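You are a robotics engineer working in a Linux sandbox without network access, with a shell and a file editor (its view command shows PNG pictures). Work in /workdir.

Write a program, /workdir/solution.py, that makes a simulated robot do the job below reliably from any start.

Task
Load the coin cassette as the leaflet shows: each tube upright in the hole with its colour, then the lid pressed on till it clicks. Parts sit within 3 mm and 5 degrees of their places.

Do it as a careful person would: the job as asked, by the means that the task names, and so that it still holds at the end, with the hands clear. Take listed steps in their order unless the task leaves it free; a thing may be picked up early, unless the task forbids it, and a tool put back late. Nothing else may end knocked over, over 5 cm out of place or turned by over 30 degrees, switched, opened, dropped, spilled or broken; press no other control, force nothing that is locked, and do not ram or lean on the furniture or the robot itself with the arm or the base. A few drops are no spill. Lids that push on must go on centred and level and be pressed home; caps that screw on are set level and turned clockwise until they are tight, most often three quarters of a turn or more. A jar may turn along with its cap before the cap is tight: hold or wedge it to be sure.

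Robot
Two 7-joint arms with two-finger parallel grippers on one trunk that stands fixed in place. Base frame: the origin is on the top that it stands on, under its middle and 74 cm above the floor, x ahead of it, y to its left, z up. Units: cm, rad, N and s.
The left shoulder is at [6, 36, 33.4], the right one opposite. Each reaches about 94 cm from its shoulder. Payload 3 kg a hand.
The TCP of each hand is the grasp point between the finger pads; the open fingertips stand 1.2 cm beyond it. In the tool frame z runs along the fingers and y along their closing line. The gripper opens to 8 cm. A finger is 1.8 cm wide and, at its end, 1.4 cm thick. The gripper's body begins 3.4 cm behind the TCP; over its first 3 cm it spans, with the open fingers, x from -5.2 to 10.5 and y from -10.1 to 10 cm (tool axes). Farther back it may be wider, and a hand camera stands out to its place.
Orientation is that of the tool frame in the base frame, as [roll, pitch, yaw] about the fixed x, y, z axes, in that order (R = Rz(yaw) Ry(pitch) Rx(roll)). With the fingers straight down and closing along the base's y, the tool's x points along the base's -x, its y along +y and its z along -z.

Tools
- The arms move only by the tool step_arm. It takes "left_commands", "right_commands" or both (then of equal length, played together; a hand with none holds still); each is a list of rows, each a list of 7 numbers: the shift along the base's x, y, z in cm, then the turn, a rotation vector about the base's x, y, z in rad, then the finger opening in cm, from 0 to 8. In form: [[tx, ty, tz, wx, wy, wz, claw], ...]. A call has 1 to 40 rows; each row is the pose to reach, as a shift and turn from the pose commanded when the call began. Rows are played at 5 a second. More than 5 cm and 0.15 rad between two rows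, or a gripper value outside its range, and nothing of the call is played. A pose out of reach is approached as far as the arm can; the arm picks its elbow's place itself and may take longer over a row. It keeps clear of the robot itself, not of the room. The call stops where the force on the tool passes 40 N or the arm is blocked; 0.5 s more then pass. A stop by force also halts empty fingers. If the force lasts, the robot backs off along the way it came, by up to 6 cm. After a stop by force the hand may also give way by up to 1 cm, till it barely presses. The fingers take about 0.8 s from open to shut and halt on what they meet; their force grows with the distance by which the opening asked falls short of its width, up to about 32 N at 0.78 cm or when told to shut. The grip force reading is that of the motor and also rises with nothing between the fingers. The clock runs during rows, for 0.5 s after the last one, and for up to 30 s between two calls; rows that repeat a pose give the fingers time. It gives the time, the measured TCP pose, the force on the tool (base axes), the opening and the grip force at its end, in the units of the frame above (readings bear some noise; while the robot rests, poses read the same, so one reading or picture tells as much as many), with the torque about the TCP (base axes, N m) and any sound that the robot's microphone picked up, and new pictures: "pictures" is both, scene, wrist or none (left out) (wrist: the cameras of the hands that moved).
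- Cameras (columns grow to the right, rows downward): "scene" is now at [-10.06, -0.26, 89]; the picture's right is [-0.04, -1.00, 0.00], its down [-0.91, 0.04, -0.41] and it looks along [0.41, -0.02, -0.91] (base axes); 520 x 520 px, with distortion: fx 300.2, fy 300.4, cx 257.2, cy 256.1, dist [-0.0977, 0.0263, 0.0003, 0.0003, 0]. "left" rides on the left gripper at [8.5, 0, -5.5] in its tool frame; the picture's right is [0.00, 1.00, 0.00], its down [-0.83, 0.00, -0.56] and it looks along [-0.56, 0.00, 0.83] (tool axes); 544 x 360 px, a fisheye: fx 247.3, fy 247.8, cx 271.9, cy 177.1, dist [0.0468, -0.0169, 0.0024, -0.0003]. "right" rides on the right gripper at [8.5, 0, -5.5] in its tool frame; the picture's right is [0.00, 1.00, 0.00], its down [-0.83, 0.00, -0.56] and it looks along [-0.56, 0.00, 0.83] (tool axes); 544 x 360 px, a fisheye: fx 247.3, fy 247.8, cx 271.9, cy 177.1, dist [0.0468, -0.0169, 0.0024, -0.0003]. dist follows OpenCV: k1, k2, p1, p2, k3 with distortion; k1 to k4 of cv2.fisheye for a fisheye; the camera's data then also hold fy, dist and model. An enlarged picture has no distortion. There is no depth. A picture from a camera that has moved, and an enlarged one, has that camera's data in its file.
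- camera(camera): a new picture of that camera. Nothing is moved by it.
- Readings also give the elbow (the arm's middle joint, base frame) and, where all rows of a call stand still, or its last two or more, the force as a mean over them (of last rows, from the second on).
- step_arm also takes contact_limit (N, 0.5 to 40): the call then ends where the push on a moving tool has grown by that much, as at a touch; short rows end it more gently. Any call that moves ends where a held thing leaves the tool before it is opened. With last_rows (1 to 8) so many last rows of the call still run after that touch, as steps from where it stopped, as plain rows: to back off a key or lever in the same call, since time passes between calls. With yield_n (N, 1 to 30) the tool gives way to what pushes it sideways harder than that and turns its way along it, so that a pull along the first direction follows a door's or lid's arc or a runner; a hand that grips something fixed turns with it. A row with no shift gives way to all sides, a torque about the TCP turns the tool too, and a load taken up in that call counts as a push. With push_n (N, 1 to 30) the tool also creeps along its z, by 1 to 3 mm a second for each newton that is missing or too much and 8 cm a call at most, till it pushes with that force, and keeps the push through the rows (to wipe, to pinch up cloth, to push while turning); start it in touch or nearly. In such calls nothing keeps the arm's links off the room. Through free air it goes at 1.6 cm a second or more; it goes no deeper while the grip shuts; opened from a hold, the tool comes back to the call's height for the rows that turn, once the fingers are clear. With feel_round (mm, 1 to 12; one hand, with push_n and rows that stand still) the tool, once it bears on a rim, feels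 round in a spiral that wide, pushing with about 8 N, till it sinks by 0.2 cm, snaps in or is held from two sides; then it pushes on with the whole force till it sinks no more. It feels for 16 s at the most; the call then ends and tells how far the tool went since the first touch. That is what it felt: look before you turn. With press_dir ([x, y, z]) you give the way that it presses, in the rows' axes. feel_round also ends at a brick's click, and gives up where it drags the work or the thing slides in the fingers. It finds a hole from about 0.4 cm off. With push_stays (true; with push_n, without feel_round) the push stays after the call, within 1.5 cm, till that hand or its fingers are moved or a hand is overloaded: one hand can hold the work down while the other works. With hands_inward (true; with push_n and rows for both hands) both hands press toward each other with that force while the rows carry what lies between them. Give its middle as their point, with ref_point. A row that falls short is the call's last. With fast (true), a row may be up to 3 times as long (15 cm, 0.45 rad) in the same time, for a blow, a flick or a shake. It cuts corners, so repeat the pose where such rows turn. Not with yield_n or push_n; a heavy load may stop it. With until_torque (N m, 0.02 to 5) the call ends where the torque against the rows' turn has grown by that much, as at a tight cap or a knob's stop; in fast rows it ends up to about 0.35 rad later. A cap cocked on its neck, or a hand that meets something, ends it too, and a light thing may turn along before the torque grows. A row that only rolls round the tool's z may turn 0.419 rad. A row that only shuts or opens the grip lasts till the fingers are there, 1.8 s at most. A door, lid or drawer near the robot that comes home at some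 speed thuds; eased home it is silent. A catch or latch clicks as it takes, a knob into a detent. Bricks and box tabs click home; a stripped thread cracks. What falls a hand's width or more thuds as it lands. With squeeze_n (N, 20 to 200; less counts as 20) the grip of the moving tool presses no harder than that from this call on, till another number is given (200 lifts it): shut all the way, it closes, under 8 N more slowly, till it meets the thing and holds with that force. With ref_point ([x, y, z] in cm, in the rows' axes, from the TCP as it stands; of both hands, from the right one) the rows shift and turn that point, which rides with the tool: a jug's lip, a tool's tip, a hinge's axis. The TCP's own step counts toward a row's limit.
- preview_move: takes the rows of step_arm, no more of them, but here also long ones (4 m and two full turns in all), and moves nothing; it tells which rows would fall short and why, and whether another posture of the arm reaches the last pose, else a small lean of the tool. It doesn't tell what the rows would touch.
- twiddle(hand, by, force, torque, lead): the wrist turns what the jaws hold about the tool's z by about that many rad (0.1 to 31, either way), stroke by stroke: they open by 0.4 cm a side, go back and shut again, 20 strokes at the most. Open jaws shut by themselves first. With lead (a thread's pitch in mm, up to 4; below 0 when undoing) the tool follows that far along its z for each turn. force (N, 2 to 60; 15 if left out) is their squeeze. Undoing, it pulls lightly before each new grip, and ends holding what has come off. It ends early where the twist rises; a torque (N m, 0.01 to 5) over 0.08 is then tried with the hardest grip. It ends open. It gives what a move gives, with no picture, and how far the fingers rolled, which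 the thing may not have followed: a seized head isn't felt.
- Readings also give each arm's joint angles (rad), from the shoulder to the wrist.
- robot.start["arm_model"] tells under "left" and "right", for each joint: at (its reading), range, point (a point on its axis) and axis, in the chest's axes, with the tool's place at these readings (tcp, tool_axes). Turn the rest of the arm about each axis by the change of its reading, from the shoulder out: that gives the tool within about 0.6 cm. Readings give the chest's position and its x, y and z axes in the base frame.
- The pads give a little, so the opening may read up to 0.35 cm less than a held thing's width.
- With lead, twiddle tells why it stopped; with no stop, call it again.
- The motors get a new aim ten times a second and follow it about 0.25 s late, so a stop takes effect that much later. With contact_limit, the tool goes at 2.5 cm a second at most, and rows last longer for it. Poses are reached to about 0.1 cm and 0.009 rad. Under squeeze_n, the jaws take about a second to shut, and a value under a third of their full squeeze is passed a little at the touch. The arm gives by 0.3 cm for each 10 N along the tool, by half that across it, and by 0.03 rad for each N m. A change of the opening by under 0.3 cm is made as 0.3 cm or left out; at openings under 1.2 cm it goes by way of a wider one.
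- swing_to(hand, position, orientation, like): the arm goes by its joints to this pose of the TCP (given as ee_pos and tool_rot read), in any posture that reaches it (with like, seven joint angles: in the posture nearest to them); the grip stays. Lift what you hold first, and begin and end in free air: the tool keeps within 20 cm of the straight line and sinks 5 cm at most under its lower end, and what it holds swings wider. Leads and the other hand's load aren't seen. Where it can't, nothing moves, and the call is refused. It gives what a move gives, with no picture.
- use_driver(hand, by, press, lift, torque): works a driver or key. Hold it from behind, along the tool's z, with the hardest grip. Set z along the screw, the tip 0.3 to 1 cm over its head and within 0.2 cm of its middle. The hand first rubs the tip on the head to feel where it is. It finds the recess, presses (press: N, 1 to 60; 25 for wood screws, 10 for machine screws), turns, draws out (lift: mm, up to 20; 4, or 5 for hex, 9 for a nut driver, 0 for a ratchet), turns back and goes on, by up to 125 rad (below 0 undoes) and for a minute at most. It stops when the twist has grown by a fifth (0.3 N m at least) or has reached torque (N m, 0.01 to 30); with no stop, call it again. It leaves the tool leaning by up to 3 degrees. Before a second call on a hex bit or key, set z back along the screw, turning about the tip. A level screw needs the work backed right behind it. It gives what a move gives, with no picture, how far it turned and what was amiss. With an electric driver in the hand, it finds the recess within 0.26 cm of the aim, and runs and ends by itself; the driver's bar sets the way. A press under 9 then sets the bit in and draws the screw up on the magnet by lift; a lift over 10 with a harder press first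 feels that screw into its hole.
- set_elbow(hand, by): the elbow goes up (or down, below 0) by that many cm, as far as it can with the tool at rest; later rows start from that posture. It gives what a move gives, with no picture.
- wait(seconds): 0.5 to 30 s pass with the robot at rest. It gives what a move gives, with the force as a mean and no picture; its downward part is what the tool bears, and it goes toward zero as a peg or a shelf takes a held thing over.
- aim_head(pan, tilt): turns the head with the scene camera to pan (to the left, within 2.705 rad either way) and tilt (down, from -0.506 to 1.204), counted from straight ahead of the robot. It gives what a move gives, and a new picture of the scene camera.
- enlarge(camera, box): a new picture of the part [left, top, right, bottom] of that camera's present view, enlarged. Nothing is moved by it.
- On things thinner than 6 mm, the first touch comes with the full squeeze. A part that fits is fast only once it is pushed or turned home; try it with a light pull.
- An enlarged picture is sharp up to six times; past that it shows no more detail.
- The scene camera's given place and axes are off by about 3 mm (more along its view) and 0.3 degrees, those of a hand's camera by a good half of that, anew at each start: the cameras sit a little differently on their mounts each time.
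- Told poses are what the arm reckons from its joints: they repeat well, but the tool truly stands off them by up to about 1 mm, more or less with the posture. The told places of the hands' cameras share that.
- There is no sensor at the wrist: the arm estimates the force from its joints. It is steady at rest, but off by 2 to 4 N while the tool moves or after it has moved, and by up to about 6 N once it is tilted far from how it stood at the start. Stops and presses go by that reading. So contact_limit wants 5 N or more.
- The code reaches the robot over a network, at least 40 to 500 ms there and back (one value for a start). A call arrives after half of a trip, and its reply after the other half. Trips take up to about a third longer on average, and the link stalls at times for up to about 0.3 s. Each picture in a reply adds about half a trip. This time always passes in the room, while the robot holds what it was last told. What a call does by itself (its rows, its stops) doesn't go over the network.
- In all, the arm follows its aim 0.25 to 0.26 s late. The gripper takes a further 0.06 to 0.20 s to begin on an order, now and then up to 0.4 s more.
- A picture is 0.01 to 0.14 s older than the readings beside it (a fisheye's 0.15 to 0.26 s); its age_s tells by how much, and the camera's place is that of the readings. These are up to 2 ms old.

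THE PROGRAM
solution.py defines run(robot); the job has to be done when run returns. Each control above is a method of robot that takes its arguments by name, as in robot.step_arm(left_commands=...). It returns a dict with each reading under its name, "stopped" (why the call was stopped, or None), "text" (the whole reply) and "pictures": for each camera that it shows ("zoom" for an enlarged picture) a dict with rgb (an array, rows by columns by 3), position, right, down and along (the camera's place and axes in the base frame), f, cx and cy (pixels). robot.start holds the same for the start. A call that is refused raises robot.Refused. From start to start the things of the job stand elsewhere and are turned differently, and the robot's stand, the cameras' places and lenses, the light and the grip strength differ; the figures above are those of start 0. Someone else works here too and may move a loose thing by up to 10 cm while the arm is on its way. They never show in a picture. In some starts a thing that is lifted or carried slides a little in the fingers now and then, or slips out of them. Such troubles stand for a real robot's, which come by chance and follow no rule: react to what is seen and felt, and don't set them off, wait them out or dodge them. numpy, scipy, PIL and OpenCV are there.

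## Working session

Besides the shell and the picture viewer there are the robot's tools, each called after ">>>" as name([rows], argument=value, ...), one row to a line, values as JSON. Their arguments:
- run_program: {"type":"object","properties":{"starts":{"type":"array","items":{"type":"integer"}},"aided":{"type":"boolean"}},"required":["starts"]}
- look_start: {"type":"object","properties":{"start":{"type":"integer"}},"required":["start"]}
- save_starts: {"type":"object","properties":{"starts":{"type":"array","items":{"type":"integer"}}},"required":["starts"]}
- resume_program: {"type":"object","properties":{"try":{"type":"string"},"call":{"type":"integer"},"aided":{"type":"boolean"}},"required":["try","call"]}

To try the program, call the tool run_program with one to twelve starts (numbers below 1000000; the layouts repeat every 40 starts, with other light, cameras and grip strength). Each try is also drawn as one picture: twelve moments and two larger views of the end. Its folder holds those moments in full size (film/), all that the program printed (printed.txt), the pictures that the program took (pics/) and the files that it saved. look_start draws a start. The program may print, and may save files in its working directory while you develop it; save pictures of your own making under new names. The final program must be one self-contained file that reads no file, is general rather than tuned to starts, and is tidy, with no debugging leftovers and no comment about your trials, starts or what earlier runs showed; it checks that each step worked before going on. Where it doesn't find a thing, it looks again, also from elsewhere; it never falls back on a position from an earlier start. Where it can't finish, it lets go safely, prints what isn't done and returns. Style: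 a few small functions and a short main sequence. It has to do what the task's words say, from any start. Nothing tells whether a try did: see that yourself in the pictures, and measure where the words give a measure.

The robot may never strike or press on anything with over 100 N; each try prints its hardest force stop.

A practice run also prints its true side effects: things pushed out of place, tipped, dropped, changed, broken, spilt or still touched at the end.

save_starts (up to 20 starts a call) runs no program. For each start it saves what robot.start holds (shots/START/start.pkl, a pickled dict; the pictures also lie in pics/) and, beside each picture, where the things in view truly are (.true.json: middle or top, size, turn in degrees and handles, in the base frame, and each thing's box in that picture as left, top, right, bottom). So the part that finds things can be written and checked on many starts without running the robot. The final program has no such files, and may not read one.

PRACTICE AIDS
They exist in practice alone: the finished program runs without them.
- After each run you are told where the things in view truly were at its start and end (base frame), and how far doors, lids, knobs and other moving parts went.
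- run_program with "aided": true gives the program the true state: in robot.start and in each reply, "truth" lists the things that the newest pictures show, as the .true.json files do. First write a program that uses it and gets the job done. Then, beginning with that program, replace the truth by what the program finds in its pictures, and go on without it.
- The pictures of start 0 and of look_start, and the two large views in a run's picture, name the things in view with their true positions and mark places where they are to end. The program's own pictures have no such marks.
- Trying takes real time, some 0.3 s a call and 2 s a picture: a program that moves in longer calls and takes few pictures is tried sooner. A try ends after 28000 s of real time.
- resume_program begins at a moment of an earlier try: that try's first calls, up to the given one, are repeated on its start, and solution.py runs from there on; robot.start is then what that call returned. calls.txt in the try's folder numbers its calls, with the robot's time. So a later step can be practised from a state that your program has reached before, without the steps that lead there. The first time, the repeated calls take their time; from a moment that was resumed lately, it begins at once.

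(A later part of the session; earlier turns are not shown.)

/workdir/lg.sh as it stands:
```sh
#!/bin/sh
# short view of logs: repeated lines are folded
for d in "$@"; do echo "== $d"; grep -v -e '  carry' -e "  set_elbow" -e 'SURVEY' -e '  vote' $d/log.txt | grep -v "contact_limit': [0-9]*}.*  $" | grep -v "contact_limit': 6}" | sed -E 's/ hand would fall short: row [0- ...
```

```bash
cd /workdir && cat src/a_shapes.py && cat src/c_arm.py
```

```text
"""Load the coin cassette: each tube into the hole of its colour, then the lid.

Lengths are in cm. A pose is (x, y, z, roll, pitch, yaw) in the base frame.
A hand's pose has its x toward the hand camera and its z toward the wrist.
"""
from collections import Counter, namedtuple
from copy import copy
from functools import partial
from itertools import islice, product

import cv2
import numpy as np
from scipy.spatial.transform import Rotation

# ---------------------------------------------------------------- geometry


def pose_at(x=0., y=0., z=0., roll=0., pitch=0., yaw=0.):
    """One pose, or an array of poses where the arguments are arrays."""
    return np.stack(np.broadcast_arrays(x, y, z, roll, pitch, yaw), -1).astype(float)


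def grid(*axes):
    """All combinations of the given values, one in each row."""
    return np.array(list(product(*map(np.atleast_1d, axes))), float)


def axes_of(pose):
    return Rotation.from_euler('xyz', pose[..., 3:]).as_matrix()


def to_base(pose, points):
    return points @ axes_of(pose).swapaxes(-1, -2) + pose[..., None, :3]


def to_local(pose, points):
    return (points - pose[:3]) @ axes_of(pose)


def unit(v):
    return v / (np.linalg.norm(v, axis=-1, keepdims=True) + 1e-9)


def wrapped(angle, period=2 * np.pi):
    return (angle + period / 2) % period - period / 2


def grip_of(hands, things):
    """How things sit in hands: their place in the hand's axes and the difference in angles."""
    offset = (things - hands)[..., None, :3] @ axes_of(hands)
    return np.concatenate([offset[..., 0, :], (things - hands)[..., 3:]], -1)


def thing_in(hands, grip):
    return np.concatenate([to_base(hands, grip[None, :3])[..., 0, :], hands[..., 3:] + grip[3:]], -1)


def hand_for(things, grips):
    hands = things - grips
    hands[..., 4] = wrapped(hands[..., 4])
    hands[..., :3] = things[..., :3] - (axes_of(hands) @ grips[..., :3, None])[..., 0]
    return hands


def box(x, y, z):
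    """A box as its low and its high corner. One number stands for plus and minus."""
    return np.array([(-r, r) if np.isscalar(r) else r for r in (x, y, z)], float).T


def path(*corners, step=.5):
    """Points along straight lines, each with the direction of its line."""
    parts = []
    for a, b in zip(np.array(corners, float), np.array(corners[1:], float)):
        n = int(np.linalg.norm(b - a) / step) + 1
        along = (np.arange(n)[:, None] + .5) / n
        parts.append(np.c_[a + along * (b - a), np.tile(unit(b - a), (n, 1))])
    return np.vstack(parts)


def rectangle(x, y, z, step=.5):
    (x0, y0, _), (x1, y1, _) = box(x, y, 0)
    return path((x0, y0, z), (x1, y0, z), (x1, y1, z), (x0, y1, z), (x0, y0, z), step=step)


def circle(x, y, z, radius, n=20):
    c, s = np.cos(np.arange(n) * 2 * np.pi / n), np.sin(np.arange(n) * 2 * np.pi / n)
    return np.c_[x + radius * c, y + radius * s, np.full(n, z), -s, c, np.zeros(n)]


# ---------------------------------------------------------------- the things

# Tube radii, in the order of the leaflet and of the holes. A tube's z points to its coin.
TUBES = dict(purple=1.468, yellow=1.342, green=1.392, orange=1.292, blue=1.168, red=1.242)
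HALF = 5.25                                     # half the length of a tube
HOLES = {name: (k - 2.5) * 3.8 for k, name in enumerate(TUBES)}
ROW, PIN = .4, 12.3                             # y of the holes and x of the pins in the frame
PLATE, BLOCK, POST, PIN_TOP = .85, 4.2, 11.9, 12.85
SEATS = {name: np.array([x, ROW, 1.2 + HALF]) for name, x in HOLES.items()}
HOLES_IN = {'frame': np.array(list(SEATS.values())), **dict.fromkeys(('stand 1', 'stand 2'), grid((-4.8, 0, 4.8), 0, .7 + HALF))}
SEATS['lid'] = np.array([0, ROW, POST + .8])
PATCH = grid((-2, 2), (-3.4, -1.4), (PLATE, BLOCK))     # round the colour patches before a hole
LEAN = .5                                       # of the leaflet, per cm of height

ROUND = (*TUBES, 'tape', 'base', 'shoulder')
SOLIDS = {name: [box(r, r, HALF)] for name, r in TUBES.items()}
SOLIDS.update(
    table=[box(300, 300, (-50, 0))],
    wall=[box((0, 50), 300, 300)],
    pole=[box(3.5, 3.5, (0, 5)), box((-4, 6.4), 2, (9, 13)), box((-12, 1.5), 1.5, (0, 100))],
    base=[box(8.5, 8.5, (0, 42)), box(10, 10, (21, 42))],
    shoulder=[box(11, 11, (21, 45))],
    hand=[box((-5.2, 1.3), 10.1, (3.4, 9)), box(1, (1.5, 3.8), (-1.2, 3.4)), box(1, (-3.8, -1.5), (-1.2, 3.4))],
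    tape=[box(6, 6, (0, 2.5))],
    lid=[box(13.4, 2.1, .8)],
    stand=[box(8, 3.6, (0, .7)), box(7.2, 2.5, (0, 2.7))],
    leaflet=[box((LEAN * z, 19.3), 21, (0, z + 2.5)) for z in np.arange(0, 26, 2)],
    frame=[box(13.9, 4.35, (0, PLATE)), box(13.15, (-1.5, 2.3), (0, BLOCK)),
           box((11.42, 13.15), (-1.5, 2.3), (0, POST)), box((-13.15, -11.42), (-1.5, 2.3), (0, POST))]
    + [box((x - .4, x + .4), (0, .8), (0, PIN_TOP)) for x in (-PIN, PIN)])

# Hue in degrees, saturation and brightness, each from and to, with the mat as white balance.
COLOURS = dict(
    purple=(250, 320, .16, 1, .1, 9), yellow=(42, 66, .6, 1, .3, 9), green=(85, 160, .42, 1, .15, 9),
    orange=(21, 38, .72, 1, .3, 9), blue=(195, 245, .22, 1, .15, 9), red=(-20, 17, .55, 1, .2, 9),
    wood=(15, 42, .33, 1, .3, 9), mat=(85, 135, .16, .36, .55, 9), dark=(-30, 330, 0, .4, 0, .55),
    grey=(-30, 330, 0, .13, 0, 9), pale=(-30, 330, 0, .18, .75, 9))


def on_leaflet(y, z):
    return grid(0, y, z) @ [[1, 0, 0], [0, 1, 0], [LEAN, 0, 1]]


def tube_look(name, r):
    """A tube as seen from its y side. Its window and its label hide some of the colour."""
    def bands(angles, zs, radius):
        return np.array([[(radius * np.sin(a), radius * np.cos(a), z) for a in angles] for z in zs])

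    return [(name, .7, bands((-1, -.5, 0, .5, 1), np.linspace(-5, 3.5, 8), .85 * r)),
            (name, .3, bands((-1, -.5, 0, .5, 1), np.linspace(-5, 5, 8), .85 * r).reshape(-1, 3)),
            ('mat', -.5, grid((-.7 * r, .7 * r), 0, np.linspace(-5, 5, 9))),
            ('mat', -.4, np.r_[circle(0, 0, -5, .7 * r, 6), circle(0, 0, 5, .7 * r, 6)][:, :3]),
            (name, -1, grid((-r - 2, -r - .5, r + .5, r + 2), 0, np.linspace(-7, 7, 7))),
            (name, -.3, grid((-.5, .5), (-r, r), (-6.5, 6.5)))]


# How things look: groups of points, each with a colour that speaks for or against.
# Where a group comes in bands, the best point of each band counts.
LOOKS = {name: tube_look(name, r) for name, r in TUBES.items()}
LOOKS.update(
    lid=[('grey', .7, rectangle(12.9, 1.6, .8, 2.5)[:, :3]),
         ('mat', -.3, rectangle(12.9, 1.6, .8, 2.5)[:, :3]),
         ('mat', .3, rectangle(14, 2.7, 0, 2.5)[:, :3]),
         ('grey', -.7, rectangle(15, 3.7, 0, 2.5)[:, :3])],
    stand=[('wood', 1, rectangle(7.3, 2.9, 1, 2)[:, :3]),
           ('wood', -1, rectangle(8.8, 4.4, 1, 2)[:, :3])],
    tape=[('blue', 1, circle(0, 0, 2.4, 4.8)[:, :3]),
          ('blue', -1, circle(0, 0, 2.4, 2)[:, :3]),
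          ('blue', -.5, circle(0, 0, 1.2, 7)[:, :3])],
    leaflet=[('pale', 1, on_leaflet(np.linspace(-20, 20, 11), (1, 25.5))),
             ('pale', .5, on_leaflet((-20, 20), np.linspace(1, 25, 7))),
             ('pale', -1, on_leaflet(np.linspace(-20, 20, 11), (-1.5, 28))),
             ('pale', -.5, on_leaflet((-22.5, 22.5), np.linspace(1, 25, 7)))],
    frame=[('dark', .4, np.r_[grid(np.linspace(-PIN, PIN, 9), (-1, 1.8), BLOCK),
                              grid((-PIN, PIN), (-1, 1.8), (7, 9, 11.5))]),
           ('pale', .5, grid(np.linspace(-13, 13, 9), (-3.8, 2.9, 3.8), PLATE)),
           ('mat', -.3, rectangle(13.4, 3.8, PLATE, 3)[:, :3]),
           ('mat', .3, rectangle(14.5, 5, 0, 3)[:, :3])]
    + [(name, .1, grid((x - .8, x + .8), -2.35, PLATE)) for name, x in HOLES.items()])

# The edges by which the frame and the lid are measured.
EDGES = dict(
    lid=np.vstack([rectangle(13.4, 2.1, .8)] + [circle(x, 0, .8, .44, 12) for x in (-PIN, PIN)]
                  + [rectangle((x - .16, x + .16), 1.38, .8, .3) for x in HOLES.values()]),
    frame=np.vstack(
        [rectangle(13.9, 4.35, PLATE, .7), rectangle(11.42, (-1.52, 2.32), BLOCK, .7)]
        + [rectangle((x - 1.5, x + 1.5), (-3, -1.7), PLATE) for x in HOLES.values()]
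        + [circle(x, ROW, BLOCK - .15, TUBES[name] + .05) for name, x in HOLES.items()]
        + [rectangle(sorted((11.42 * side, 13.15 * side)), (-1.5, 2.3), POST, .4) for side in (-1, 1)]
        + [path((x, y, BLOCK), (x, y, POST), step=.8) for x, y in grid((-13.15, -11.42, 11.42, 13.15), (-1.5, 2.3))]))


def edges(name, eye):
    """Points on a thing's edges with their directions, for an eye given in its own axes."""
    if name not in TUBES:
        return EDGES[name]
    r = TUBES[name]
    angles = np.arctan2(eye[1], eye[0]) + np.array([-1, 1]) * np.arccos(min(1, r / np.hypot(*eye[:2])))
    sides = [path((x, y, .2 - HALF), (x, y, HALF - .2), step=.3) for x, y in r * np.c_[np.cos(angles), np.sin(angles)]]
    return np.vstack(sides + [circle(0, 0, z, r - .02, 40) for z in (.05 - HALF, HALF - .05)])


def hull(name):
    """Points all round a tube or the lid."""
    if name in TUBES:
        return np.vstack([circle(0, 0, z, TUBES[name], 6)[:, :3] for z in np.linspace(-HALF, HALF, 6)])
    return np.vstack([rectangle(13.4, 2.1, z, 1.5)[:, :3] for z in (-.8, .8)])


def width_of(name):
    return 2 * TUBES.get(name, 2.1)


def is_standing(name, pose):
    return name in TUBES and abs(pose[4]) < .1


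def laid_flat(name, pose):
    """The pose of a thing at rest on the mat: a tube that does not stand lies."""
    pitch = 0 if name == 'lid' or is_standing(name, pose) else np.pi / 2 * np.sign(pose[4])
    return pose_at(*pose[:2], .8 if name == 'lid' else TUBES[name] if pitch else HALF, 0, pitch, pose[5])


def flipped(pose):
    return pose + pose_at(pitch=wrapped(pose[4] + np.pi) - pose[4])


def hand_points(opening):
    """Points all round the fingers, the body, the camera and the wrist of a hand."""
    pads = np.array([-1, 1])[:, None] * (opening / 2 + np.array([0, 1.4, 2.7]))
    return np.vstack(
        [grid((-.9, .9), pads[:, :2].ravel(), (-1.2, .4)), grid((-1, 1), pads[:, 2], 2),
         grid(np.linspace(-3.2, 3.2, 5), np.linspace(-10.1, 10.1, 13), 3.4),
         grid(np.r_[-5.2, 5:11.5:1.8], np.linspace(-2.6, 2.6, 4), 3.8), grid((-5.2, 11.5), (-2.6, 0, 2.6), (6.4, 9.5)),
         rectangle(3.2, 10.1, 6.4, 2)[:, :3], rectangle(3.2, 10.1, 9.3, 3)[:, :3]]
        + [circle(0, 0, z, 6.5, 14)[:, :3] for z in np.arange(11, 30, 3)])


def gap(things, points, pad=0.):
    """Distance from each point to the nearest of the things, which are widened by pad."""
    flat, nearest = points.reshape(-1, 3), np.full(points.shape[:-1], 20.).ravel()
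    for name, pose in things.items():
        solids = np.array(SOLIDS[name.split()[0]]) + np.array([[-pad, -pad, 0], [pad, pad, 0]])
        local = to_local(pose, flat)
        if name.split()[0] in ROUND:
            local = np.c_[np.hypot(local[:, 0], local[:, 1]), np.zeros(len(local)), local[:, 2]]
        near = np.flatnonzero(((local > solids[:, 0].min(0) - 9) & (local < solids[:, 1].max(0) + 9)).all(1))
        for low, high in solids:
            out = np.maximum(low - local[near], local[near] - high)
            nearest[near] = np.minimum(nearest[near], np.linalg.norm(out.clip(0), axis=1) + out.max(1).clip(max=0))
    return nearest.reshape(points.shape[:-1])


def without(things, *names):
    return {name: pose for name, pose in things.items() if name not in names}


def seat_of(name, frame):
    return np.r_[to_base(frame, SEATS[name][None])[0], frame[3:]]


# ---------------------------------------------------------------- an arm

STRETCHED = .8                                  # the elbow's angle, under which it is not to go


class Retry(Exception):
    """A step did not work, so the table has to be looked at anew."""


def between(corners, length, turn):
    """Poses from one corner to the next, at most this far apart, without the first corner."""
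    parts = []
    for a, b in zip(corners, corners[1:]):
        n = int(max(np.linalg.norm((b - a)[:3]) / length, np.linalg.norm((b - a)[3:]) / turn)) + 1
        parts.append(np.linspace(a, b, n + 1)[1:])
    return np.vstack(parts)


class Arm:
    """One arm: its readings, the pose it was told (aim) and a model of its joints."""

    def __init__(self, robot, side):
        self.robot, self.side = robot, side
        self.sign = 1 if side == 'left' else -1
        self.model = {key: np.array(value) for key, value in robot.start['arm_model'][side].items()}
        self.chest = np.array(robot.start['chest position'])
        self.shoulder = self.chest + self.model['point'][0]
        self.rest = self.unwound(pose_at(30, 66 * self.sign, 42, 0, .15, np.pi / 2 * self.sign))
        self.opening, self.grip, self.clicked = 8., None, False
        self.aim = np.full(6, np.pi)
        self.read(robot.start)
        self.pose = self.aim = self.unwound(self.pose)
        self.lens = View(robot.start['pictures'][side]).within(self.pose)

    def read(self, reply):
        self.pose = np.r_[reply[self.side + '_ee_pos'], reply[self.side + '_tool_rot']]
        self.pose[3] = wrapped(self.pose[3] - np.pi)
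        self.pose[5] = self.aim[5] + wrapped(self.pose[5] - self.aim[5])
        self.width, self.stopped = reply[self.side + '_width'], reply.get('stopped')
        self.angles, self.elbow = np.array(reply[self.side + '_joint angles']), reply[self.side + '_elbow']
        self.clicked |= any(word in str(reply.get('heard')) for word in ('snap', 'click'))

    def bearing(self, poses):
        return np.arctan2(poses[..., 1] - self.shoulder[1], poses[..., 0] - self.shoulder[0])

    def unwound(self, poses):
        """The same poses, with the yaw counted from the middle of the last joint's range."""
        middle = self.bearing(poses) + np.pi + self.sign * self.model['range'][6].mean()
        return poses + pose_at(yaw=middle + wrapped(poses[..., 5] - middle) - poses[..., 5])

    def forward(self, angles):
        """TCP, hand axes, and a point and the axis of each joint, for rows of joint angles."""
        turn, shift, points, axes = np.eye(3)[None], np.tile(self.chest, (len(angles), 1)), [], []
        for point, axis, change in zip(self.model['point'], self.model['axis'], (angles - self.model['at']).T):
            points.append(shift + turn @ point)
            axes.append(np.broadcast_to(turn @ axis, shift.shape))
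            turn = turn @ Rotation.from_rotvec(np.outer(change, axis)).as_matrix()
            shift = points[-1] - turn @ point
        hand = turn @ (self.model['tool_axes'].T * (1, -1, -1))
        return shift + turn @ self.model['tcp'], hand, np.stack(points, 1), np.stack(axes, 1)

    def solve(self, poses):
        """Joint angles with the elbow up, their least distance from a limit, and points in the forearm."""
        angles = np.tile([0, 0, 0, 2., 0, 1.2, 0], (len(poses), 1))
        angles[:, 0] = -self.sign * self.bearing(poses)
        angles[:, 6] = self.sign * (poses[:, 5] - self.bearing(poses) - np.pi)
        wanted, free = axes_of(poses), [0, 1, 3, 4, 5, 6]
        for _ in range(14):
            tcp, hand, points, axes = self.forward(angles)
            miss = np.c_[(poses[:, :3] - tcp) / 30, Rotation.from_matrix(wanted @ hand.swapaxes(1, 2)).as_rotvec()]
            effect = np.concatenate([np.cross(axes, tcp[:, None] - points) / 30, axes], 2)[:, free]
            step = np.linalg.solve(effect @ effect.swapaxes(1, 2) + .003 * np.eye(6), effect @ miss[..., None])[..., 0]
            angles[:, free] += step / np.maximum(1, 2 * abs(step).max(1, keepdims=True))
        low, high = self.model['range'].T
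        room = np.minimum(np.minimum(angles - low, high - angles).min(1), angles[:, 3] - STRETCHED)
        elbow, wrist, fork = points[:, 3], points[:, 4], 5 * axes[:, 5]
        forearm = np.stack([(elbow + wrist) / 2, (elbow + 3 * wrist) / 4, wrist + fork, wrist - fork], 1)
        return angles, np.where(abs(miss).max(1) < .01, room, -1), forearm

    def rows(self, poses):
        turns = Rotation.from_matrix(axes_of(poses) @ axes_of(self.aim).T).as_rotvec()
        for last, turn in zip(turns, turns[1:]):
            if np.linalg.norm(turn - last) > np.pi:
                turn -= 2 * np.pi * unit(turn)
        rows = np.c_[poses[:, :3] - self.aim[:3], turns, np.full(len(poses), self.opening)]
        return {self.side + '_commands': rows.tolist()}

    def can_follow(self, corners):
        """Whether the robot itself expects to reach these poses in turn."""
        try:
            return 'every row is in reach' in self.robot.preview_move(
                **self.rows(between([self.aim, *corners], 100, .8)))['text']
        except self.robot.Refused:
            return False

    def play(self, poses, **options):
        """Go through the poses and tell whether the hand got to the last."""
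        for part in np.array_split(poses, (len(poses) - 1) // 32 + 1):
            self.read(self.robot.step_arm(**self.rows(part), **options))
            off = abs(self.pose - part[-1])
            on_aim = not self.stopped and off[:3].max() < .25 and off[3:].max() < .025
            self.aim = part[-1] if on_aim else self.pose
            if self.stopped or off[:3].max() > 1 or off[3:].max() > .08:
                return False
        return True

    def move(self, *corners):
        """Go from corner to corner through free air, easing in and out."""
        for corner in corners:
            steps = between([self.aim, corner], 4, .085)
            if abs(corner - self.aim).max() < 1e-3:
                continue
            share = np.r_[.25, .5 + np.arange(len(steps)) + .25, len(steps), len(steps)].clip(0, len(steps)) / len(steps)
            if not self.play(self.aim + np.outer(share, corner - self.aim)):
                raise Retry(self.stopped or f'the {self.side} hand fell short')

    def feel_to(self, pose, limit=8, step=.5):
        """Go to the pose slowly and tell whether nothing was in the way."""
        return self.play(between([self.aim, pose], step, .03), contact_limit=limit)

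    def push_down(self, force, shift=0., **options):
        """Bear down with this force, on the spot or along a shift."""
        poses = between([self.aim] * 6 + [self.aim + shift], .7, 1)
        self.play(poses, push_n=force, press_dir=[0, 0, -1], **options)
        self.aim = self.pose

    def set_fingers(self, opening):
        self.opening = opening
        self.play(np.tile(self.aim, (3, 1)))

    def holds(self, name):
        return self.opening == 0 and abs(self.width - width_of(name)) < .4

    def raise_elbow(self):
        """Undo the sinking of the elbow that comes with long moves."""
        usual = self.forward(self.solve(self.aim[None])[0])[2][0, 3]
        if self.elbow[2] < usual[2] - 1:
            self.read(self.robot.set_elbow(hand=self.side, by=min(usual[2] - self.elbow[2], 20)))

    def swing_to_rest(self):
        """Bring the hand to its rest and the joints to their usual posture there, if they are far from it."""
        usual = self.solve(self.rest[None])[0][0]
        if abs(self.angles - usual).max() > 1 or abs(self.aim - self.rest).max() > .3:
            try:
                reply = self.robot.swing_to(hand=self.side, position=self.rest[:3].tolist(), like=usual.tolist(),
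                                            orientation=wrapped(self.rest[3:] + (np.pi, 0, 0)).tolist())
            except self.robot.Refused:
                return
            self.aim = self.rest
            self.read(reply)
            if self.stopped:
                self.aim = self.pose

    def look_at(self, points):
        """An enlarged view of these points through the hand camera."""
        return enlarged(self.robot, self.side, self.lens, to_local(self.pose, points))
```

```bash
cd /workdir && W=220 ./lg.sh runs/022_start14 | head -90; ls runs/022_start14; cat runs/022_start14/printed.txt
```

```text
== runs/022_start14
[18] preview left would meet the other arm; short by 3.4 cm and 0.035 rad
   +1 more
[20] preview left would meet the robot's body; short by 3.4 cm and 0.017 rad
[21] preview left would meet the other arm; short by 3.4 cm and 0.052 rad
   +4 more
[33] preview left would meet the robot's body; short by 2.0 cm and 0.052 rad
   +1 more
[35] preview left would meet the other arm; short by 1.8 cm and 0.035 rad
   +5 more
[40] PLAN purple left grip [-2.6 0. -0.93 0. 1.31 0. ] top 18 STAND [ 48. -33. 0.]
[77] PLAN purple right grip [ 0. 0. -3.05 0. 0. 0. ] top 15 SEAT 
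[117] PLAN yellow left grip [ 0. 0. -3.05 0. 0. 0. ] top 18 SEAT 
[156] PLAN green left grip [ 0. 0. -3.05 0. 0. 0. ] top 15 SEAT 
[195] PLAN orange right grip [ 0. 0. -3.05 0. 0. 0. ] top 15 SEAT 
[237] PLAN blue right grip [ 0. 0. -3.05 0. 0. 0. ] top 15 SEAT 
[276] PLAN red right grip [ 0. 0. -3.05 0. 0. 0. ] top 15 SEAT 
[330] preview right would meet the other arm; short by 3.6 cm and 0.0 rad
[333] PLAN lid right grip [ 4. -0. -0.7 0. 0. 0. ] top 12 STAND [18. -3. 4.71]
[344] step right {} [12.26, 13.66, 11.95] F [-0.5, -0.9, -1.1] w 0.0 the held thing left the tool
[344] RETRY the held thing left the tool
[373] PLAN lid right grip [ 0. 0. -0.7 0. 0. 0. ] top 20 SEAT 
[385] step right {} [23.3, 12.27, 16.02] F [-1.4, -1.1, -1.0] w 1.33 the held thing left the tool
[385] RETRY the held thing left the tool
[410] PLAN lid right grip [ 0. 0. -0.7 0. 0. 0. ] top 20 SEAT 
[423] fit frame [36.82, 9.697, 0.0, 0.0, 0.0, 4.581] -> [37.192, 9.24, -0.078, -0.001, 0.001, 4.576] q [0.49, 0.5] col 0.33
[424] fit lid [0.0, 0.0, -0.7, 0.0, 0.0, 0.0] -> [0.067, -0.118, -0.123, 0.0, -0.015, -0.0] q [0.57, 0.67, 0.4] col 0.40
[428] step right {'contact_limit': 8} [37.75, 9.21, 14.22] F [-0.4, -0.6, -1.6] w 4.18 the force on the tool changed by as much as was asked; the 
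[429] step right {'push_n': 10, 'press_dir': [0, 0, -1], 'feel_round': 3} [37.48, 9.21, 13.29] F [-0.5, 0.6, -1.3] w 4.18 it sank and bears again, or is held from two sides; the com 
[433] fit lid [0.067, -0.118, -0.123, 0.0, -0.015, -0.0] -> [0.082, -0.066, -0.521, 0.001, 0.012, -0.001] q [0.4, 0.79, 0.79] col 0.41
[437] step right {'contact_limit': 8} [37.53, 9.31, 13.28] F [-1.5, -0.5, -0.1] w 4.18 the force on the tool changed by as much as was asked; the 
[438] step right {'contact_limit': 22} [37.52, 9.27, 13.26] F [-0.3, -1.5, 0.1] w 4.18 the force on the tool changed by as much as was asked; the 
[447] step right {'contact_limit': 8} [37.53, 9.26, 13.26] F [0.2, -1.9, 1.3] w 4.18 the force on the tool changed by as much as was asked; the 
[448] step right {'contact_limit': 22} [37.55, 9.27, 13.24] F [-0.1, -1.4, 0.6] w 4.18 the force on the tool changed by as much as was asked; the 
[451] RETRY lid: it does not go into its place
[490] PLAN lid left grip [ 0. 0. -0.7 0. 0. 0. ] top 20 SEAT 
[504] fit frame [36.844, 9.789, 0.0, 0.0, 0.0, 4.582] -> [36.97, 9.738, -0.106, -0.001, -0.001, 4.582] q [0.65, 0.65] col 0.39
[511] step left {'contact_limit': 8} [37.49, 9.75, 13.75] F [-1.2, 0.5, 1.5] w 4.14 the force on the tool changed by as much as was asked; the c 
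[514] fit frame [36.97, 9.738, -0.106, -0.001, -0.001, 4.582] -> [37.072, 9.7, -0.158, -0.002, -0.002, 4.589] q [0.45, 0.55] col 0.39
[521] step left {'contact_limit': 8} [37.5, 9.7, 13.74] F [-0.2, 0.0, -1.7] w 4.14 the force on the tool changed by as much as was asked; the c 
[524] fit frame [37.072, 9.7, -0.158, -0.002, -0.002, 4.589] -> [37.117, 9.707, -0.169, -0.003, -0.001, 4.592] q [0.46, 0.52] col 0.39
[531] step left {'contact_limit': 8} [37.57, 9.76, 13.72] F [-0.4, 0.1, -0.3] w 4.14 the force on the tool changed by as much as was asked; the c 
[533] RETRY lid: it does not go into its place
[536] step left {'contact_limit': 15} [54.05, 45.13, 15.55] F [-0.2, 0.6, -0.6] w 2.07 the held thing left the tool
[536] RETRY the held thing left the tool
[564] PLAN lid left grip [ 0. 0. -0.7 0. 0. 0. ] top 20 SEAT 
[578] fit frame [36.858, 9.783, 0.0, 0.0, 0.0, 4.579] -> [36.944, 9.704, -0.062, -0.001, -0.002, 4.582] q [0.64, 0.64] col 0.39
[585] step left {'contact_limit': 8} [37.48, 9.69, 13.79] F [0.0, 0.1, 1.1] w 4.14 the force on the tool changed by as much as was asked; the c 
[588] fit frame [36.944, 9.704, -0.062, -0.001, -0.002, 4.582] -> [37.091, 9.708, -0.166, -0.001, -0.002, 4.59] q [0.51, 0.61] col 0.39
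[595] step left {'contact_limit': 8} [37.51, 9.78, 14.08] F [-0.9, -0.4, 0.4] w 4.14 the force on the tool changed by as much as was asked; the c 
[598] fit frame [37.091, 9.708, -0.166, -0.001, -0.002, 4.59] -> [37.162, 9.693, -0.246, -0.001, -0.002, 4.59] q [0.41, 0.65] col 0.39
[604] step left {'push_n': 10, 'press_dir': [0, 0, -1], 'feel_round': 3} [37.51, 9.68, 14.26] F [0.6, 0.5, -0.5] w 4.14 it sank and bears again, or is held from two sides; the comm 
[606] step left {'contact_limit': 8} [37.54, 9.66, 14.24] F [-0.4, -0.2, 1.6] w 4.14 the force on the tool changed by as much as was asked; the c 
[608] RETRY lid: it does not go into its place
[647] PLAN lid left grip [ 0. 0. -0.7 0. 0. 0. ] top 20 SEAT 
[661] fit frame [36.835, 9.722, 0.0, 0.0, 0.0, 4.581] -> [37.053, 9.678, -0.115, -0.001, -0.002, 4.586] q [0.61, 0.63] col 0.39
[668] step left {'contact_limit': 8} [37.47, 9.73, 13.26] F [-0.7, 0.2, 0.2] w 4.18 the force on the tool changed by as much as was asked; the c 
[671] fit frame [37.053, 9.678, -0.115, -0.001, -0.002, 4.586] -> [37.125, 9.711, -0.22, -0.001, -0.003, 4.584] q [0.68, 0.67] col 0.40
[672] fit lid [-0.079, 0.021, -0.687, 0.001, -0.003, -0.004] -> [-0.044, 0.011, -0.707, 0.001, -0.004, -0.006] q [0.44, 0.7, 0.44] col 0.42
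[678] step left {'contact_limit': 8} [37.55, 9.69, 13.25] F [0.8, 0.7, 0.8] w 4.18 the force on the tool changed by as much as was asked; the c 
[681] fit frame [37.125, 9.711, -0.22, -0.001, -0.003, 4.584] -> [37.069, 9.728, -0.183, -0.001, -0.003, 4.583] q [0.64, 0.64] col 0.38
[688] step left {'contact_limit': 8} [37.53, 9.7, 13.69] F [0.6, -1.0, -0.3] w 4.14 the force on the tool changed by as much as was asked; the c 
[690] RETRY lid: it does not go into its place
[724] PLAN lid left grip [ 0. 0. -0.7 0. 0. 0. ] top 20 SEAT 
[736] fit frame [36.817, 9.78, 0.0, 0.0, 0.0, 4.582] -> [36.937, 9.704, -0.076, -0.001, -0.001, 4.581] q [0.6, 0.61] col 0.38
[743] step left {'contact_limit': 8} [37.4, 9.66, 14.18] F [-0.4, 0.2, 0.1] w 4.14 the force on the tool changed by as much as was asked; the c 
[746] fit frame [36.937, 9.704, -0.076, -0.001, -0.001, 4.581] -> [37.029, 9.696, -0.112, -0.002, -0.002, 4.584] q [0.38, 0.65] col 0.39
[747] fit lid [-0.011, 0.052, -1.127, -0.0, -0.002, -0.001] -> [0.009, 0.008, -1.07, 0.0, 0.037, -0.004] q [0.41, 0.71, 0.42] col 0.46
[753] step left {'contact_limit': 8} [37.46, 9.62, 13.66] F [0.0, 0.5, 1.1] w 4.14 the force on the tool changed by as much as was asked; the c 
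[756] fit frame [37.029, 9.696, -0.112, -0.002, -0.002, 4.584] -> [37.025, 9.703, -0.146, -0.003, -0.003, 4.584] q [0.27, 0.64] col 0.38
[763] step left {'contact_limit': 8} [37.49, 9.62, 13.61] F [0.7, -0.8, -0.9] w 4.14 the force on the tool changed by as much as was asked; the c 
[765] RETRY lid: it does not go into its place
[780] swing_to left 0 [1.2, 30.71, 65.3] [-0.9, -0.5, -0.0, 2.3, 0.1, 1.4, -2.5] 
[805] PLAN lid left grip [ 0. 0. -0.7 0. 0. 0. ] top 20 SEAT 
[819] fit frame [36.849, 9.81, 0.0, 0.0, 0.0, 4.581] -> [37.102, 9.715, -0.154, -0.001, -0.002, 4.585] q [0.66, 0.66] col 0.39
[820] fit lid [0.0, 0.0, -0.7, 0.0, 0.0, 0.0] -> [0.002, 0.01, -0.754, -0.0, -0.005, -0.002] q [0.46, 0.7, 0.7] col 0.42
[826] step left {'contact_limit': 8} [37.58, 9.64, 13.3] F [0.1, -0.1, 1.7] w 4.18 the force on the tool changed by as much as was asked; the c 
[829] fit frame [37.102, 9.715, -0.154, -0.001, -0.002, 4.585] -> [37.097, 9.713, -0.188, -0.001, -0.002, 4.587] q [0.69, 0.69] col 0.39
[830] fit lid [0.002, 0.01, -0.754, -0.0, -0.005, -0.002] -> [-0.008, 0.046, -0.748, -0.0, -0.003, -0.003] q [0.45, 0.71, 0.45] col 0.42
[836] step left {'contact_limit': 8} [37.55, 9.71, 13.28] F [-1.7, 0.8, 0.9] w 4.18 the force on the tool changed by as much as was asked; the c 
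[839] fit frame [37.097, 9.713, -0.188, -0.001, -0.002, 4.587] -> [37.117, 9.734, -0.218, -0.001, -0.003, 4.584] q [0.69, 0.69] col 0.38
[840] fit lid [-0.008, 0.046, -0.748, -0.0, -0.003, -0.003] -> [0.024, 0.013, -0.702, -0.0, -0.004, -0.004] q [0.45, 0.73, 0.45] col 0.41
[846] step left {'contact_limit': 8} [37.53, 9.67, 13.26] F [-1.9, 0.4, 2.1] w 4.18 the force on the tool changed by as much as was asked; the c 
[848] RETRY lid: it does not go into its place
[882] PLAN lid left grip [ 0. 0. -0.7 0. 0. 0. ] top 20 SEAT 
[894] fit frame [36.822, 9.769, 0.0, 0.0, 0.0, 4.58] -> [36.938, 9.712, -0.079, -0.001, -0.001, 4.582] q [0.7, 0.7] col 0.39
[895] fit lid [0.0, 0.0, -0.7, 0.0, 0.0, 0.0] -> [-0.054, 0.062, -0.76, 0.0, -0.005, 0.003] q [0.46, 0.7, 0.71] col 0.42
[901] step left {'contact_limit': 8} [37.39, 9.76, 13.7] F [-1.5, 2.5, 2.6] w 4.18 the force on the tool changed by as much as was asked; the c 
[904] fit frame [36.938, 9.712, -0.079, -0.001, -0.001, 4.582] -> [36.997, 9.692, -0.124, -0.002, -0.002, 4.585] q [0.71, 0.71] col 0.38
[905] fit lid [-0.054, 0.062, -0.76, 0.0, -0.005, 0.003] -> [-0.027, 0.043, -0.751, 0.0, 0.003, 0.001] q [0.46, 0.48, 0.39] col 0.41
calls.txt
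film
film.png
fit_044_purple.pkl
fit_080_purple.pkl
fit_090_frame.pkl
fit_091_purple.pkl
fit_1043_lid.pkl
fit_1053_frame.pkl
fit_1054_lid.pkl
fit_1063_frame.pkl
fit_1064_lid.pkl
fit_1073_frame.pkl
fit_1074_lid.pkl
fit_1127_lid.pkl
fit_1136_frame.pkl
fit_1137_lid.pkl
fit_1147_frame.pkl
fit_1148_lid.pkl
fit_1157_frame.pkl
fit_1158_lid.pkl
fit_1204_lid.pkl
fit_120_yellow.pkl
fit_1242_lid.pkl
fit_1252_frame.pkl
fit_1253_lid.pkl
fit_1262_frame.pkl
fit_1263_lid.pkl
fit_1272_frame.pkl
fit_1273_lid.pkl
fit_130_frame.pkl
fit_131_yellow.pkl
fit_1326_lid.pkl
fit_1335_frame.pkl
fit_1336_lid.pkl
fit_1345_frame.pkl
fit_1346_lid.pkl
fit_1356_frame.pkl
fit_1357_lid.pkl
fit_160_green.pkl
fit_169_frame.pkl
fit_170_green.pkl
fit_200_orange.pkl
fit_210_frame.pkl
fit_211_orange.pkl
fit_240_blue.pkl
fit_250_frame.pkl
fit_251_blue.pkl
fit_280_red.pkl
fit_289_frame.pkl
fit_290_red.pkl
fit_338_lid.pkl
fit_378_lid.pkl
fit_414_lid.pkl
fit_423_frame.pkl
fit_424_lid.pkl
fit_432_frame.pkl
fit_433_lid.pkl
fit_442_frame.pkl
fit_443_lid.pkl
fit_495_lid.pkl
fit_504_frame.pkl
fit_505_lid.pkl
fit_514_frame.pkl
fit_515_lid.pkl
fit_524_frame.pkl
fit_525_lid.pkl
fit_568_lid.pkl
fit_578_frame.pkl
fit_579_lid.pkl
fit_588_frame.pkl
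fit_589_lid.pkl
fit_598_frame.pkl
fit_599_lid.pkl
fit_652_lid.pkl
fit_661_frame.pkl
fit_662_lid.pkl
fit_671_frame.pkl
fit_672_lid.pkl
fit_681_frame.pkl
fit_682_lid.pkl
fit_727_lid.pkl
fit_736_frame.pkl
fit_737_lid.pkl
fit_746_frame.pkl
fit_747_lid.pkl
fit_756_frame.pkl
fit_757_lid.pkl
fit_810_lid.pkl
fit_819_frame.pkl
fit_820_lid.pkl
fit_829_frame.pkl
fit_830_lid.pkl
fit_839_frame.pkl
fit_840_lid.pkl
fit_885_lid.pkl
fit_894_frame.pkl
fit_895_lid.pkl
fit_904_frame.pkl
fit_905_lid.pkl
fit_914_frame.pkl
fit_915_lid.pkl
fit_967_lid.pkl
fit_976_frame.pkl
fit_977_lid.pkl
fit_986_frame.pkl
fit_987_lid.pkl
fit_996_frame.pkl
fit_997_lid.pkl
log.txt
pics
printed.txt
scene_015.pkl
scene_066.pkl
scene_1031.pkl
scene_106.pkl
scene_1111.pkl
scene_1192.pkl
scene_1230.pkl
scene_1310.pkl
scene_1391.pkl
scene_145.pkl
scene_184.pkl
scene_226.pkl
scene_265.pkl
scene_305.pkl
scene_365.pkl
scene_405.pkl
scene_479.pkl
scene_556.pkl
scene_636.pkl
scene_716.pkl
scene_794.pkl
scene_874.pkl
scene_951.pkl
solution.py
views_015.pkl
views_066.pkl
views_1031.pkl
views_106.pkl
views_1111.pkl
views_1192.pkl
views_1230.pkl
views_1310.pkl
views_1391.pkl
views_145.pkl
views_184.pkl
views_226.pkl
views_265.pkl
views_305.pkl
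views_365.pkl
views_405.pkl
views_479.pkl
views_556.pkl
views_636.pkl
views_716.pkl
views_794.pkl
views_874.pkl
views_951.pkl
stopped in row 6 (right hand): the held thing left the tool; the commanded pose is now the measured one
stopped in row 20 (right hand): the held thing left the tool; the commanded pose is now the measured one
lid: it does not go into its place
lid: it does not go into its place
lid: it does not go into its place
lid: it does not go into its place
lid: it does not go into its place
lid: it does not go into its place
lid: it does not go into its place
lid: it does not go into its place
lid: it does not go into its place
lid: it does not go into its place
stopped in row 6 (left hand): the held thing left the tool; the commanded pose is now the measured one
lid: it does not go into its place
lid: it does not go into its place
not done: lid
```

```bash
cd /workdir && grep -n -E '^\[(42[0-9]|43[0-9]|44[0-9]|45[01]|50[0-9]|51[0-4]|66[0-9]|67[0-9])' runs/022_start14/log.txt | cut -c1-330; ls runs/022_start14/pics | head -100 | tr '\n' ' '
```

```text
116:[422 1895s]   step right {'contact_limit': 15} [27.29, 10.94, 19.92] F [-0.2, -1.2, -1.6] w 4.18  
117:[423 1897s]   fit frame [36.82, 9.697, 0.0, 0.0, 0.0, 4.581] -> [37.192, 9.24, -0.078, -0.001, 0.001, 4.576] q [0.49, 0.5] col 0.33
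118:[424 1901s]   fit lid [0.0, 0.0, -0.7, 0.0, 0.0, 0.0] -> [0.067, -0.118, -0.123, 0.0, -0.015, -0.0] q [0.57, 0.67, 0.4] col 0.40
119:[428 1914s]   step right {'contact_limit': 8} [37.75, 9.21, 14.22] F [-0.4, -0.6, -1.6] w 4.18 stopped in row 15 (right hand): the force on the tool changed by as much as was asked; the 
120:[429 1923s]   step right {'push_n': 10, 'press_dir': [0, 0, -1], 'feel_round': 3} [37.48, 9.21, 13.29] F [-0.5, 0.6, -1.3] w 4.18 stopped in row 6 (right hand): it sank and bears again, or is held from two sides; the com 
121:[432 1929s]   fit frame [37.192, 9.24, -0.078, -0.001, 0.001, 4.576] -> [37.083, 9.248, -0.052, -0.001, 0.002, 4.585] q [0.62, 0.62] col 0.44
122:[433 1932s]   fit lid [0.067, -0.118, -0.123, 0.0, -0.015, -0.0] -> [0.082, -0.066, -0.521, 0.001, 0.012, -0.001] q [0.4, 0.79, 0.79] col 0.41
123:[437 1944s]   step right {'contact_limit': 8} [37.53, 9.31, 13.28] F [-1.5, -0.5, -0.1] w 4.18 stopped in row 21 (right hand): the force on the tool changed by as much as was asked; the 
124:[438 1951s]   step right {'contact_limit': 22} [37.52, 9.27, 13.26] F [-0.3, -1.5, 0.1] w 4.18 stopped in row 16 (right hand): the force on the tool changed by as much as was asked; the 
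125:[439 1955s]   step right {'contact_limit': 8} [37.51, 9.29, 13.26] F [-1.0, -1.9, -0.7] w 4.18 stopped in row 6 (right hand): the force on the tool changed by as much as was asked; the  
126:[442 1961s]   fit frame [37.083, 9.248, -0.052, -0.001, 0.002, 4.585] -> [36.993, 9.294, 0.013, -0.001, 0.002, 4.59] q [0.6, 0.61] col 0.43
127:[443 1964s]   fit lid [0.082, -0.066, -0.521, 0.001, 0.012, -0.001] -> [0.033, -0.084, -0.499, 0.001, 0.014, 0.0] q [0.78, 0.78, 0.78] col 0.46
128:[447 1976s]   step right {'contact_limit': 8} [37.53, 9.26, 13.26] F [0.2, -1.9, 1.3] w 4.18 stopped in row 22 (right hand): the force on the tool changed by as much as was asked; the 
129:[448 1983s]   step right {'contact_limit': 22} [37.55, 9.27, 13.24] F [-0.1, -1.4, 0.6] w 4.18 stopped in row 19 (right hand): the force on the tool changed by as much as was asked; the 
130:[449 1987s]   step right {'contact_limit': 8} [37.55, 9.23, 13.24] F [-0.1, -1.5, -0.2] w 4.18 stopped in row 7 (right hand): the force on the tool changed by as much as was asked; the  
131:[451 1991s] RETRY lid: it does not go into its place
141:[503 2127s]   step left {'contact_limit': 15} [27.3, 11.05, 19.93] F [0.0, 1.0, -1.9] w 4.14  
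142:[504 2129s]   fit frame [36.844, 9.789, 0.0, 0.0, 0.0, 4.582] -> [36.97, 9.738, -0.106, -0.001, -0.001, 4.582] q [0.65, 0.65] col 0.39
143:[505 2131s]   fit lid [0.0, 0.0, -0.7, 0.0, 0.0, 0.0] -> [-0.041, 0.06, -1.22, 0.0, 0.005, -0.003] q [0.56, 0.71, 0.68] col 0.49
144:[509 2143s]   step left {'contact_limit': 8} [37.48, 9.77, 13.78] F [1.6, -1.0, 3.3] w 4.14  
145:[510 2148s]   step left {'contact_limit': 22} [37.49, 9.75, 13.75] F [-1.1, -1.0, 2.0] w 4.14 stopped in row 11 (left hand): the force on the tool changed by as much as was asked; the  
146:[511 2151s]   step left {'contact_limit': 8} [37.49, 9.75, 13.75] F [-1.2, 0.5, 1.5] w 4.14 stopped in row 6 (left hand): the force on the tool changed by as much as was asked; the c 
147:[514 2157s]   fit frame [36.97, 9.738, -0.106, -0.001, -0.001, 4.582] -> [37.072, 9.7, -0.158, -0.002, -0.002, 4.589] q [0.45, 0.55] col 0.39
193:[660 2532s]   step left {'contact_limit': 15} [27.25, 11.02, 19.86] F [-0.3, -1.0, -1.1] w 4.18  
194:[661 2534s]   fit frame [36.835, 9.722, 0.0, 0.0, 0.0, 4.581] -> [37.053, 9.678, -0.115, -0.001, -0.002, 4.586] q [0.61, 0.63] col 0.39
195:[662 2536s]   fit lid [0.0, 0.0, -0.7, 0.0, 0.0, 0.0] -> [-0.079, 0.021, -0.687, 0.001, -0.003, -0.004] q [0.74, 0.74, 0.44] col 0.42
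196:[666 2548s]   step left {'contact_limit': 8} [37.48, 9.7, 13.28] F [-0.4, -0.1, 2.3] w 4.18 stopped in row 21 (left hand): the force on the tool changed by as much as was asked; the  
197:[667 2554s]   step left {'contact_limit': 22} [37.49, 9.66, 13.26] F [-1.8, 1.8, 4.3] w 4.18 stopped in row 14 (left hand): the force on the tool changed by as much as was asked; the  
198:[668 2557s]   step left {'contact_limit': 8} [37.47, 9.73, 13.26] F [-0.7, 0.2, 0.2] w 4.18 stopped in row 6 (left hand): the force on the tool changed by as much as was asked; the c 
199:[671 2564s]   fit frame [37.053, 9.678, -0.115, -0.001, -0.002, 4.586] -> [37.125, 9.711, -0.22, -0.001, -0.003, 4.584] q [0.68, 0.67] col 0.40
200:[672 2566s]   fit lid [-0.079, 0.021, -0.687, 0.001, -0.003, -0.004] -> [-0.044, 0.011, -0.707, 0.001, -0.004, -0.006] q [0.44, 0.7, 0.44] col 0.42
201:[676 2578s]   step left {'contact_limit': 8} [37.52, 9.72, 13.28] F [1.2, 0.6, 0.2] w 4.18 stopped in row 22 (left hand): the force on the tool changed by as much as was asked; the  
202:[677 2584s]   step left {'contact_limit': 22} [37.54, 9.7, 13.26] F [1.0, -0.5, -0.2] w 4.18 stopped in row 14 (left hand): the force on the tool changed by as much as was asked; the  
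203:[678 2587s]   step left {'contact_limit': 8} [37.55, 9.69, 13.25] F [0.8, 0.7, 0.8] w 4.18 stopped in row 6 (left hand): the force on the tool changed by as much as was asked; the c 
000_left.json 000_left.png 000_right.json 000_right.png 000_scene.json 000_scene.png 001_scene.json 001_scene.png 014_zoom.json 014_zoom.png 015_zoom.json 015_zoom.png 016_zoom.json 016_zoom.png 017_zoom.json 017_zoom.png 049_zoom.json 049_zoom.png 075_zoom.json 075_zoom.png 076_zoom.json 076_zoom.png 077_zoom.json 077_zoom.png 078_zoom.json 078_zoom.png 094_zoom.json 094_zoom.png 1000_zoom.json 1000_zoom.png 1001_zoom.json 1001_zoom.png 1003_left.json 1003_left.png 1005_left.json 1005_left.png 1008_right.json 1008_right.png 1010_right.json 1010_right.png 1027_zoom.json 1027_zoom.png 1036_zoom.json 1036_zoom.png 1037_zoom.json 1037_zoom.png 1047_zoom.json 1047_zoom.png 1048_zoom.json 1048_zoom.png 1057_zoom.json 1057_zoom.png 1058_zoom.json 1058_zoom.png 106_zoom.json 106_zoom.png 1079_zoom.json 1079_zoom.png 107_zoom.json 107_zoom.png 1080_zoom.json 1080_zoom.png 1081_zoom.json 1081_zoom.png 1082_zoom.json 1082_zoom.png 1084_left.json 1084_left.png 1086_left.json 1086_left.png 1089_right.json 1089_right.png 1091_right.json 1091_right.png 1105_zoom.json 1105_zoom.png 1115_zoom.json 1115_zoom.png 1116_zoom.json 1116_zoom.png 1125_zoom.json 1125_zoom.png 1126_zoom.json 1126_zoom.png 1135_zoom.json 1135_zoom.png 1136_zoom.json 1136_zoom.png 1161_zoom.json 1161_zoom.png 1162_zoom.json 1162_zoom.png 1163_zoom.json 1163_zoom.png 1164_zoom.json 1164_zoom.png 1166_left.json 1166_left.png 1168_left.json 1168_left.png 
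```

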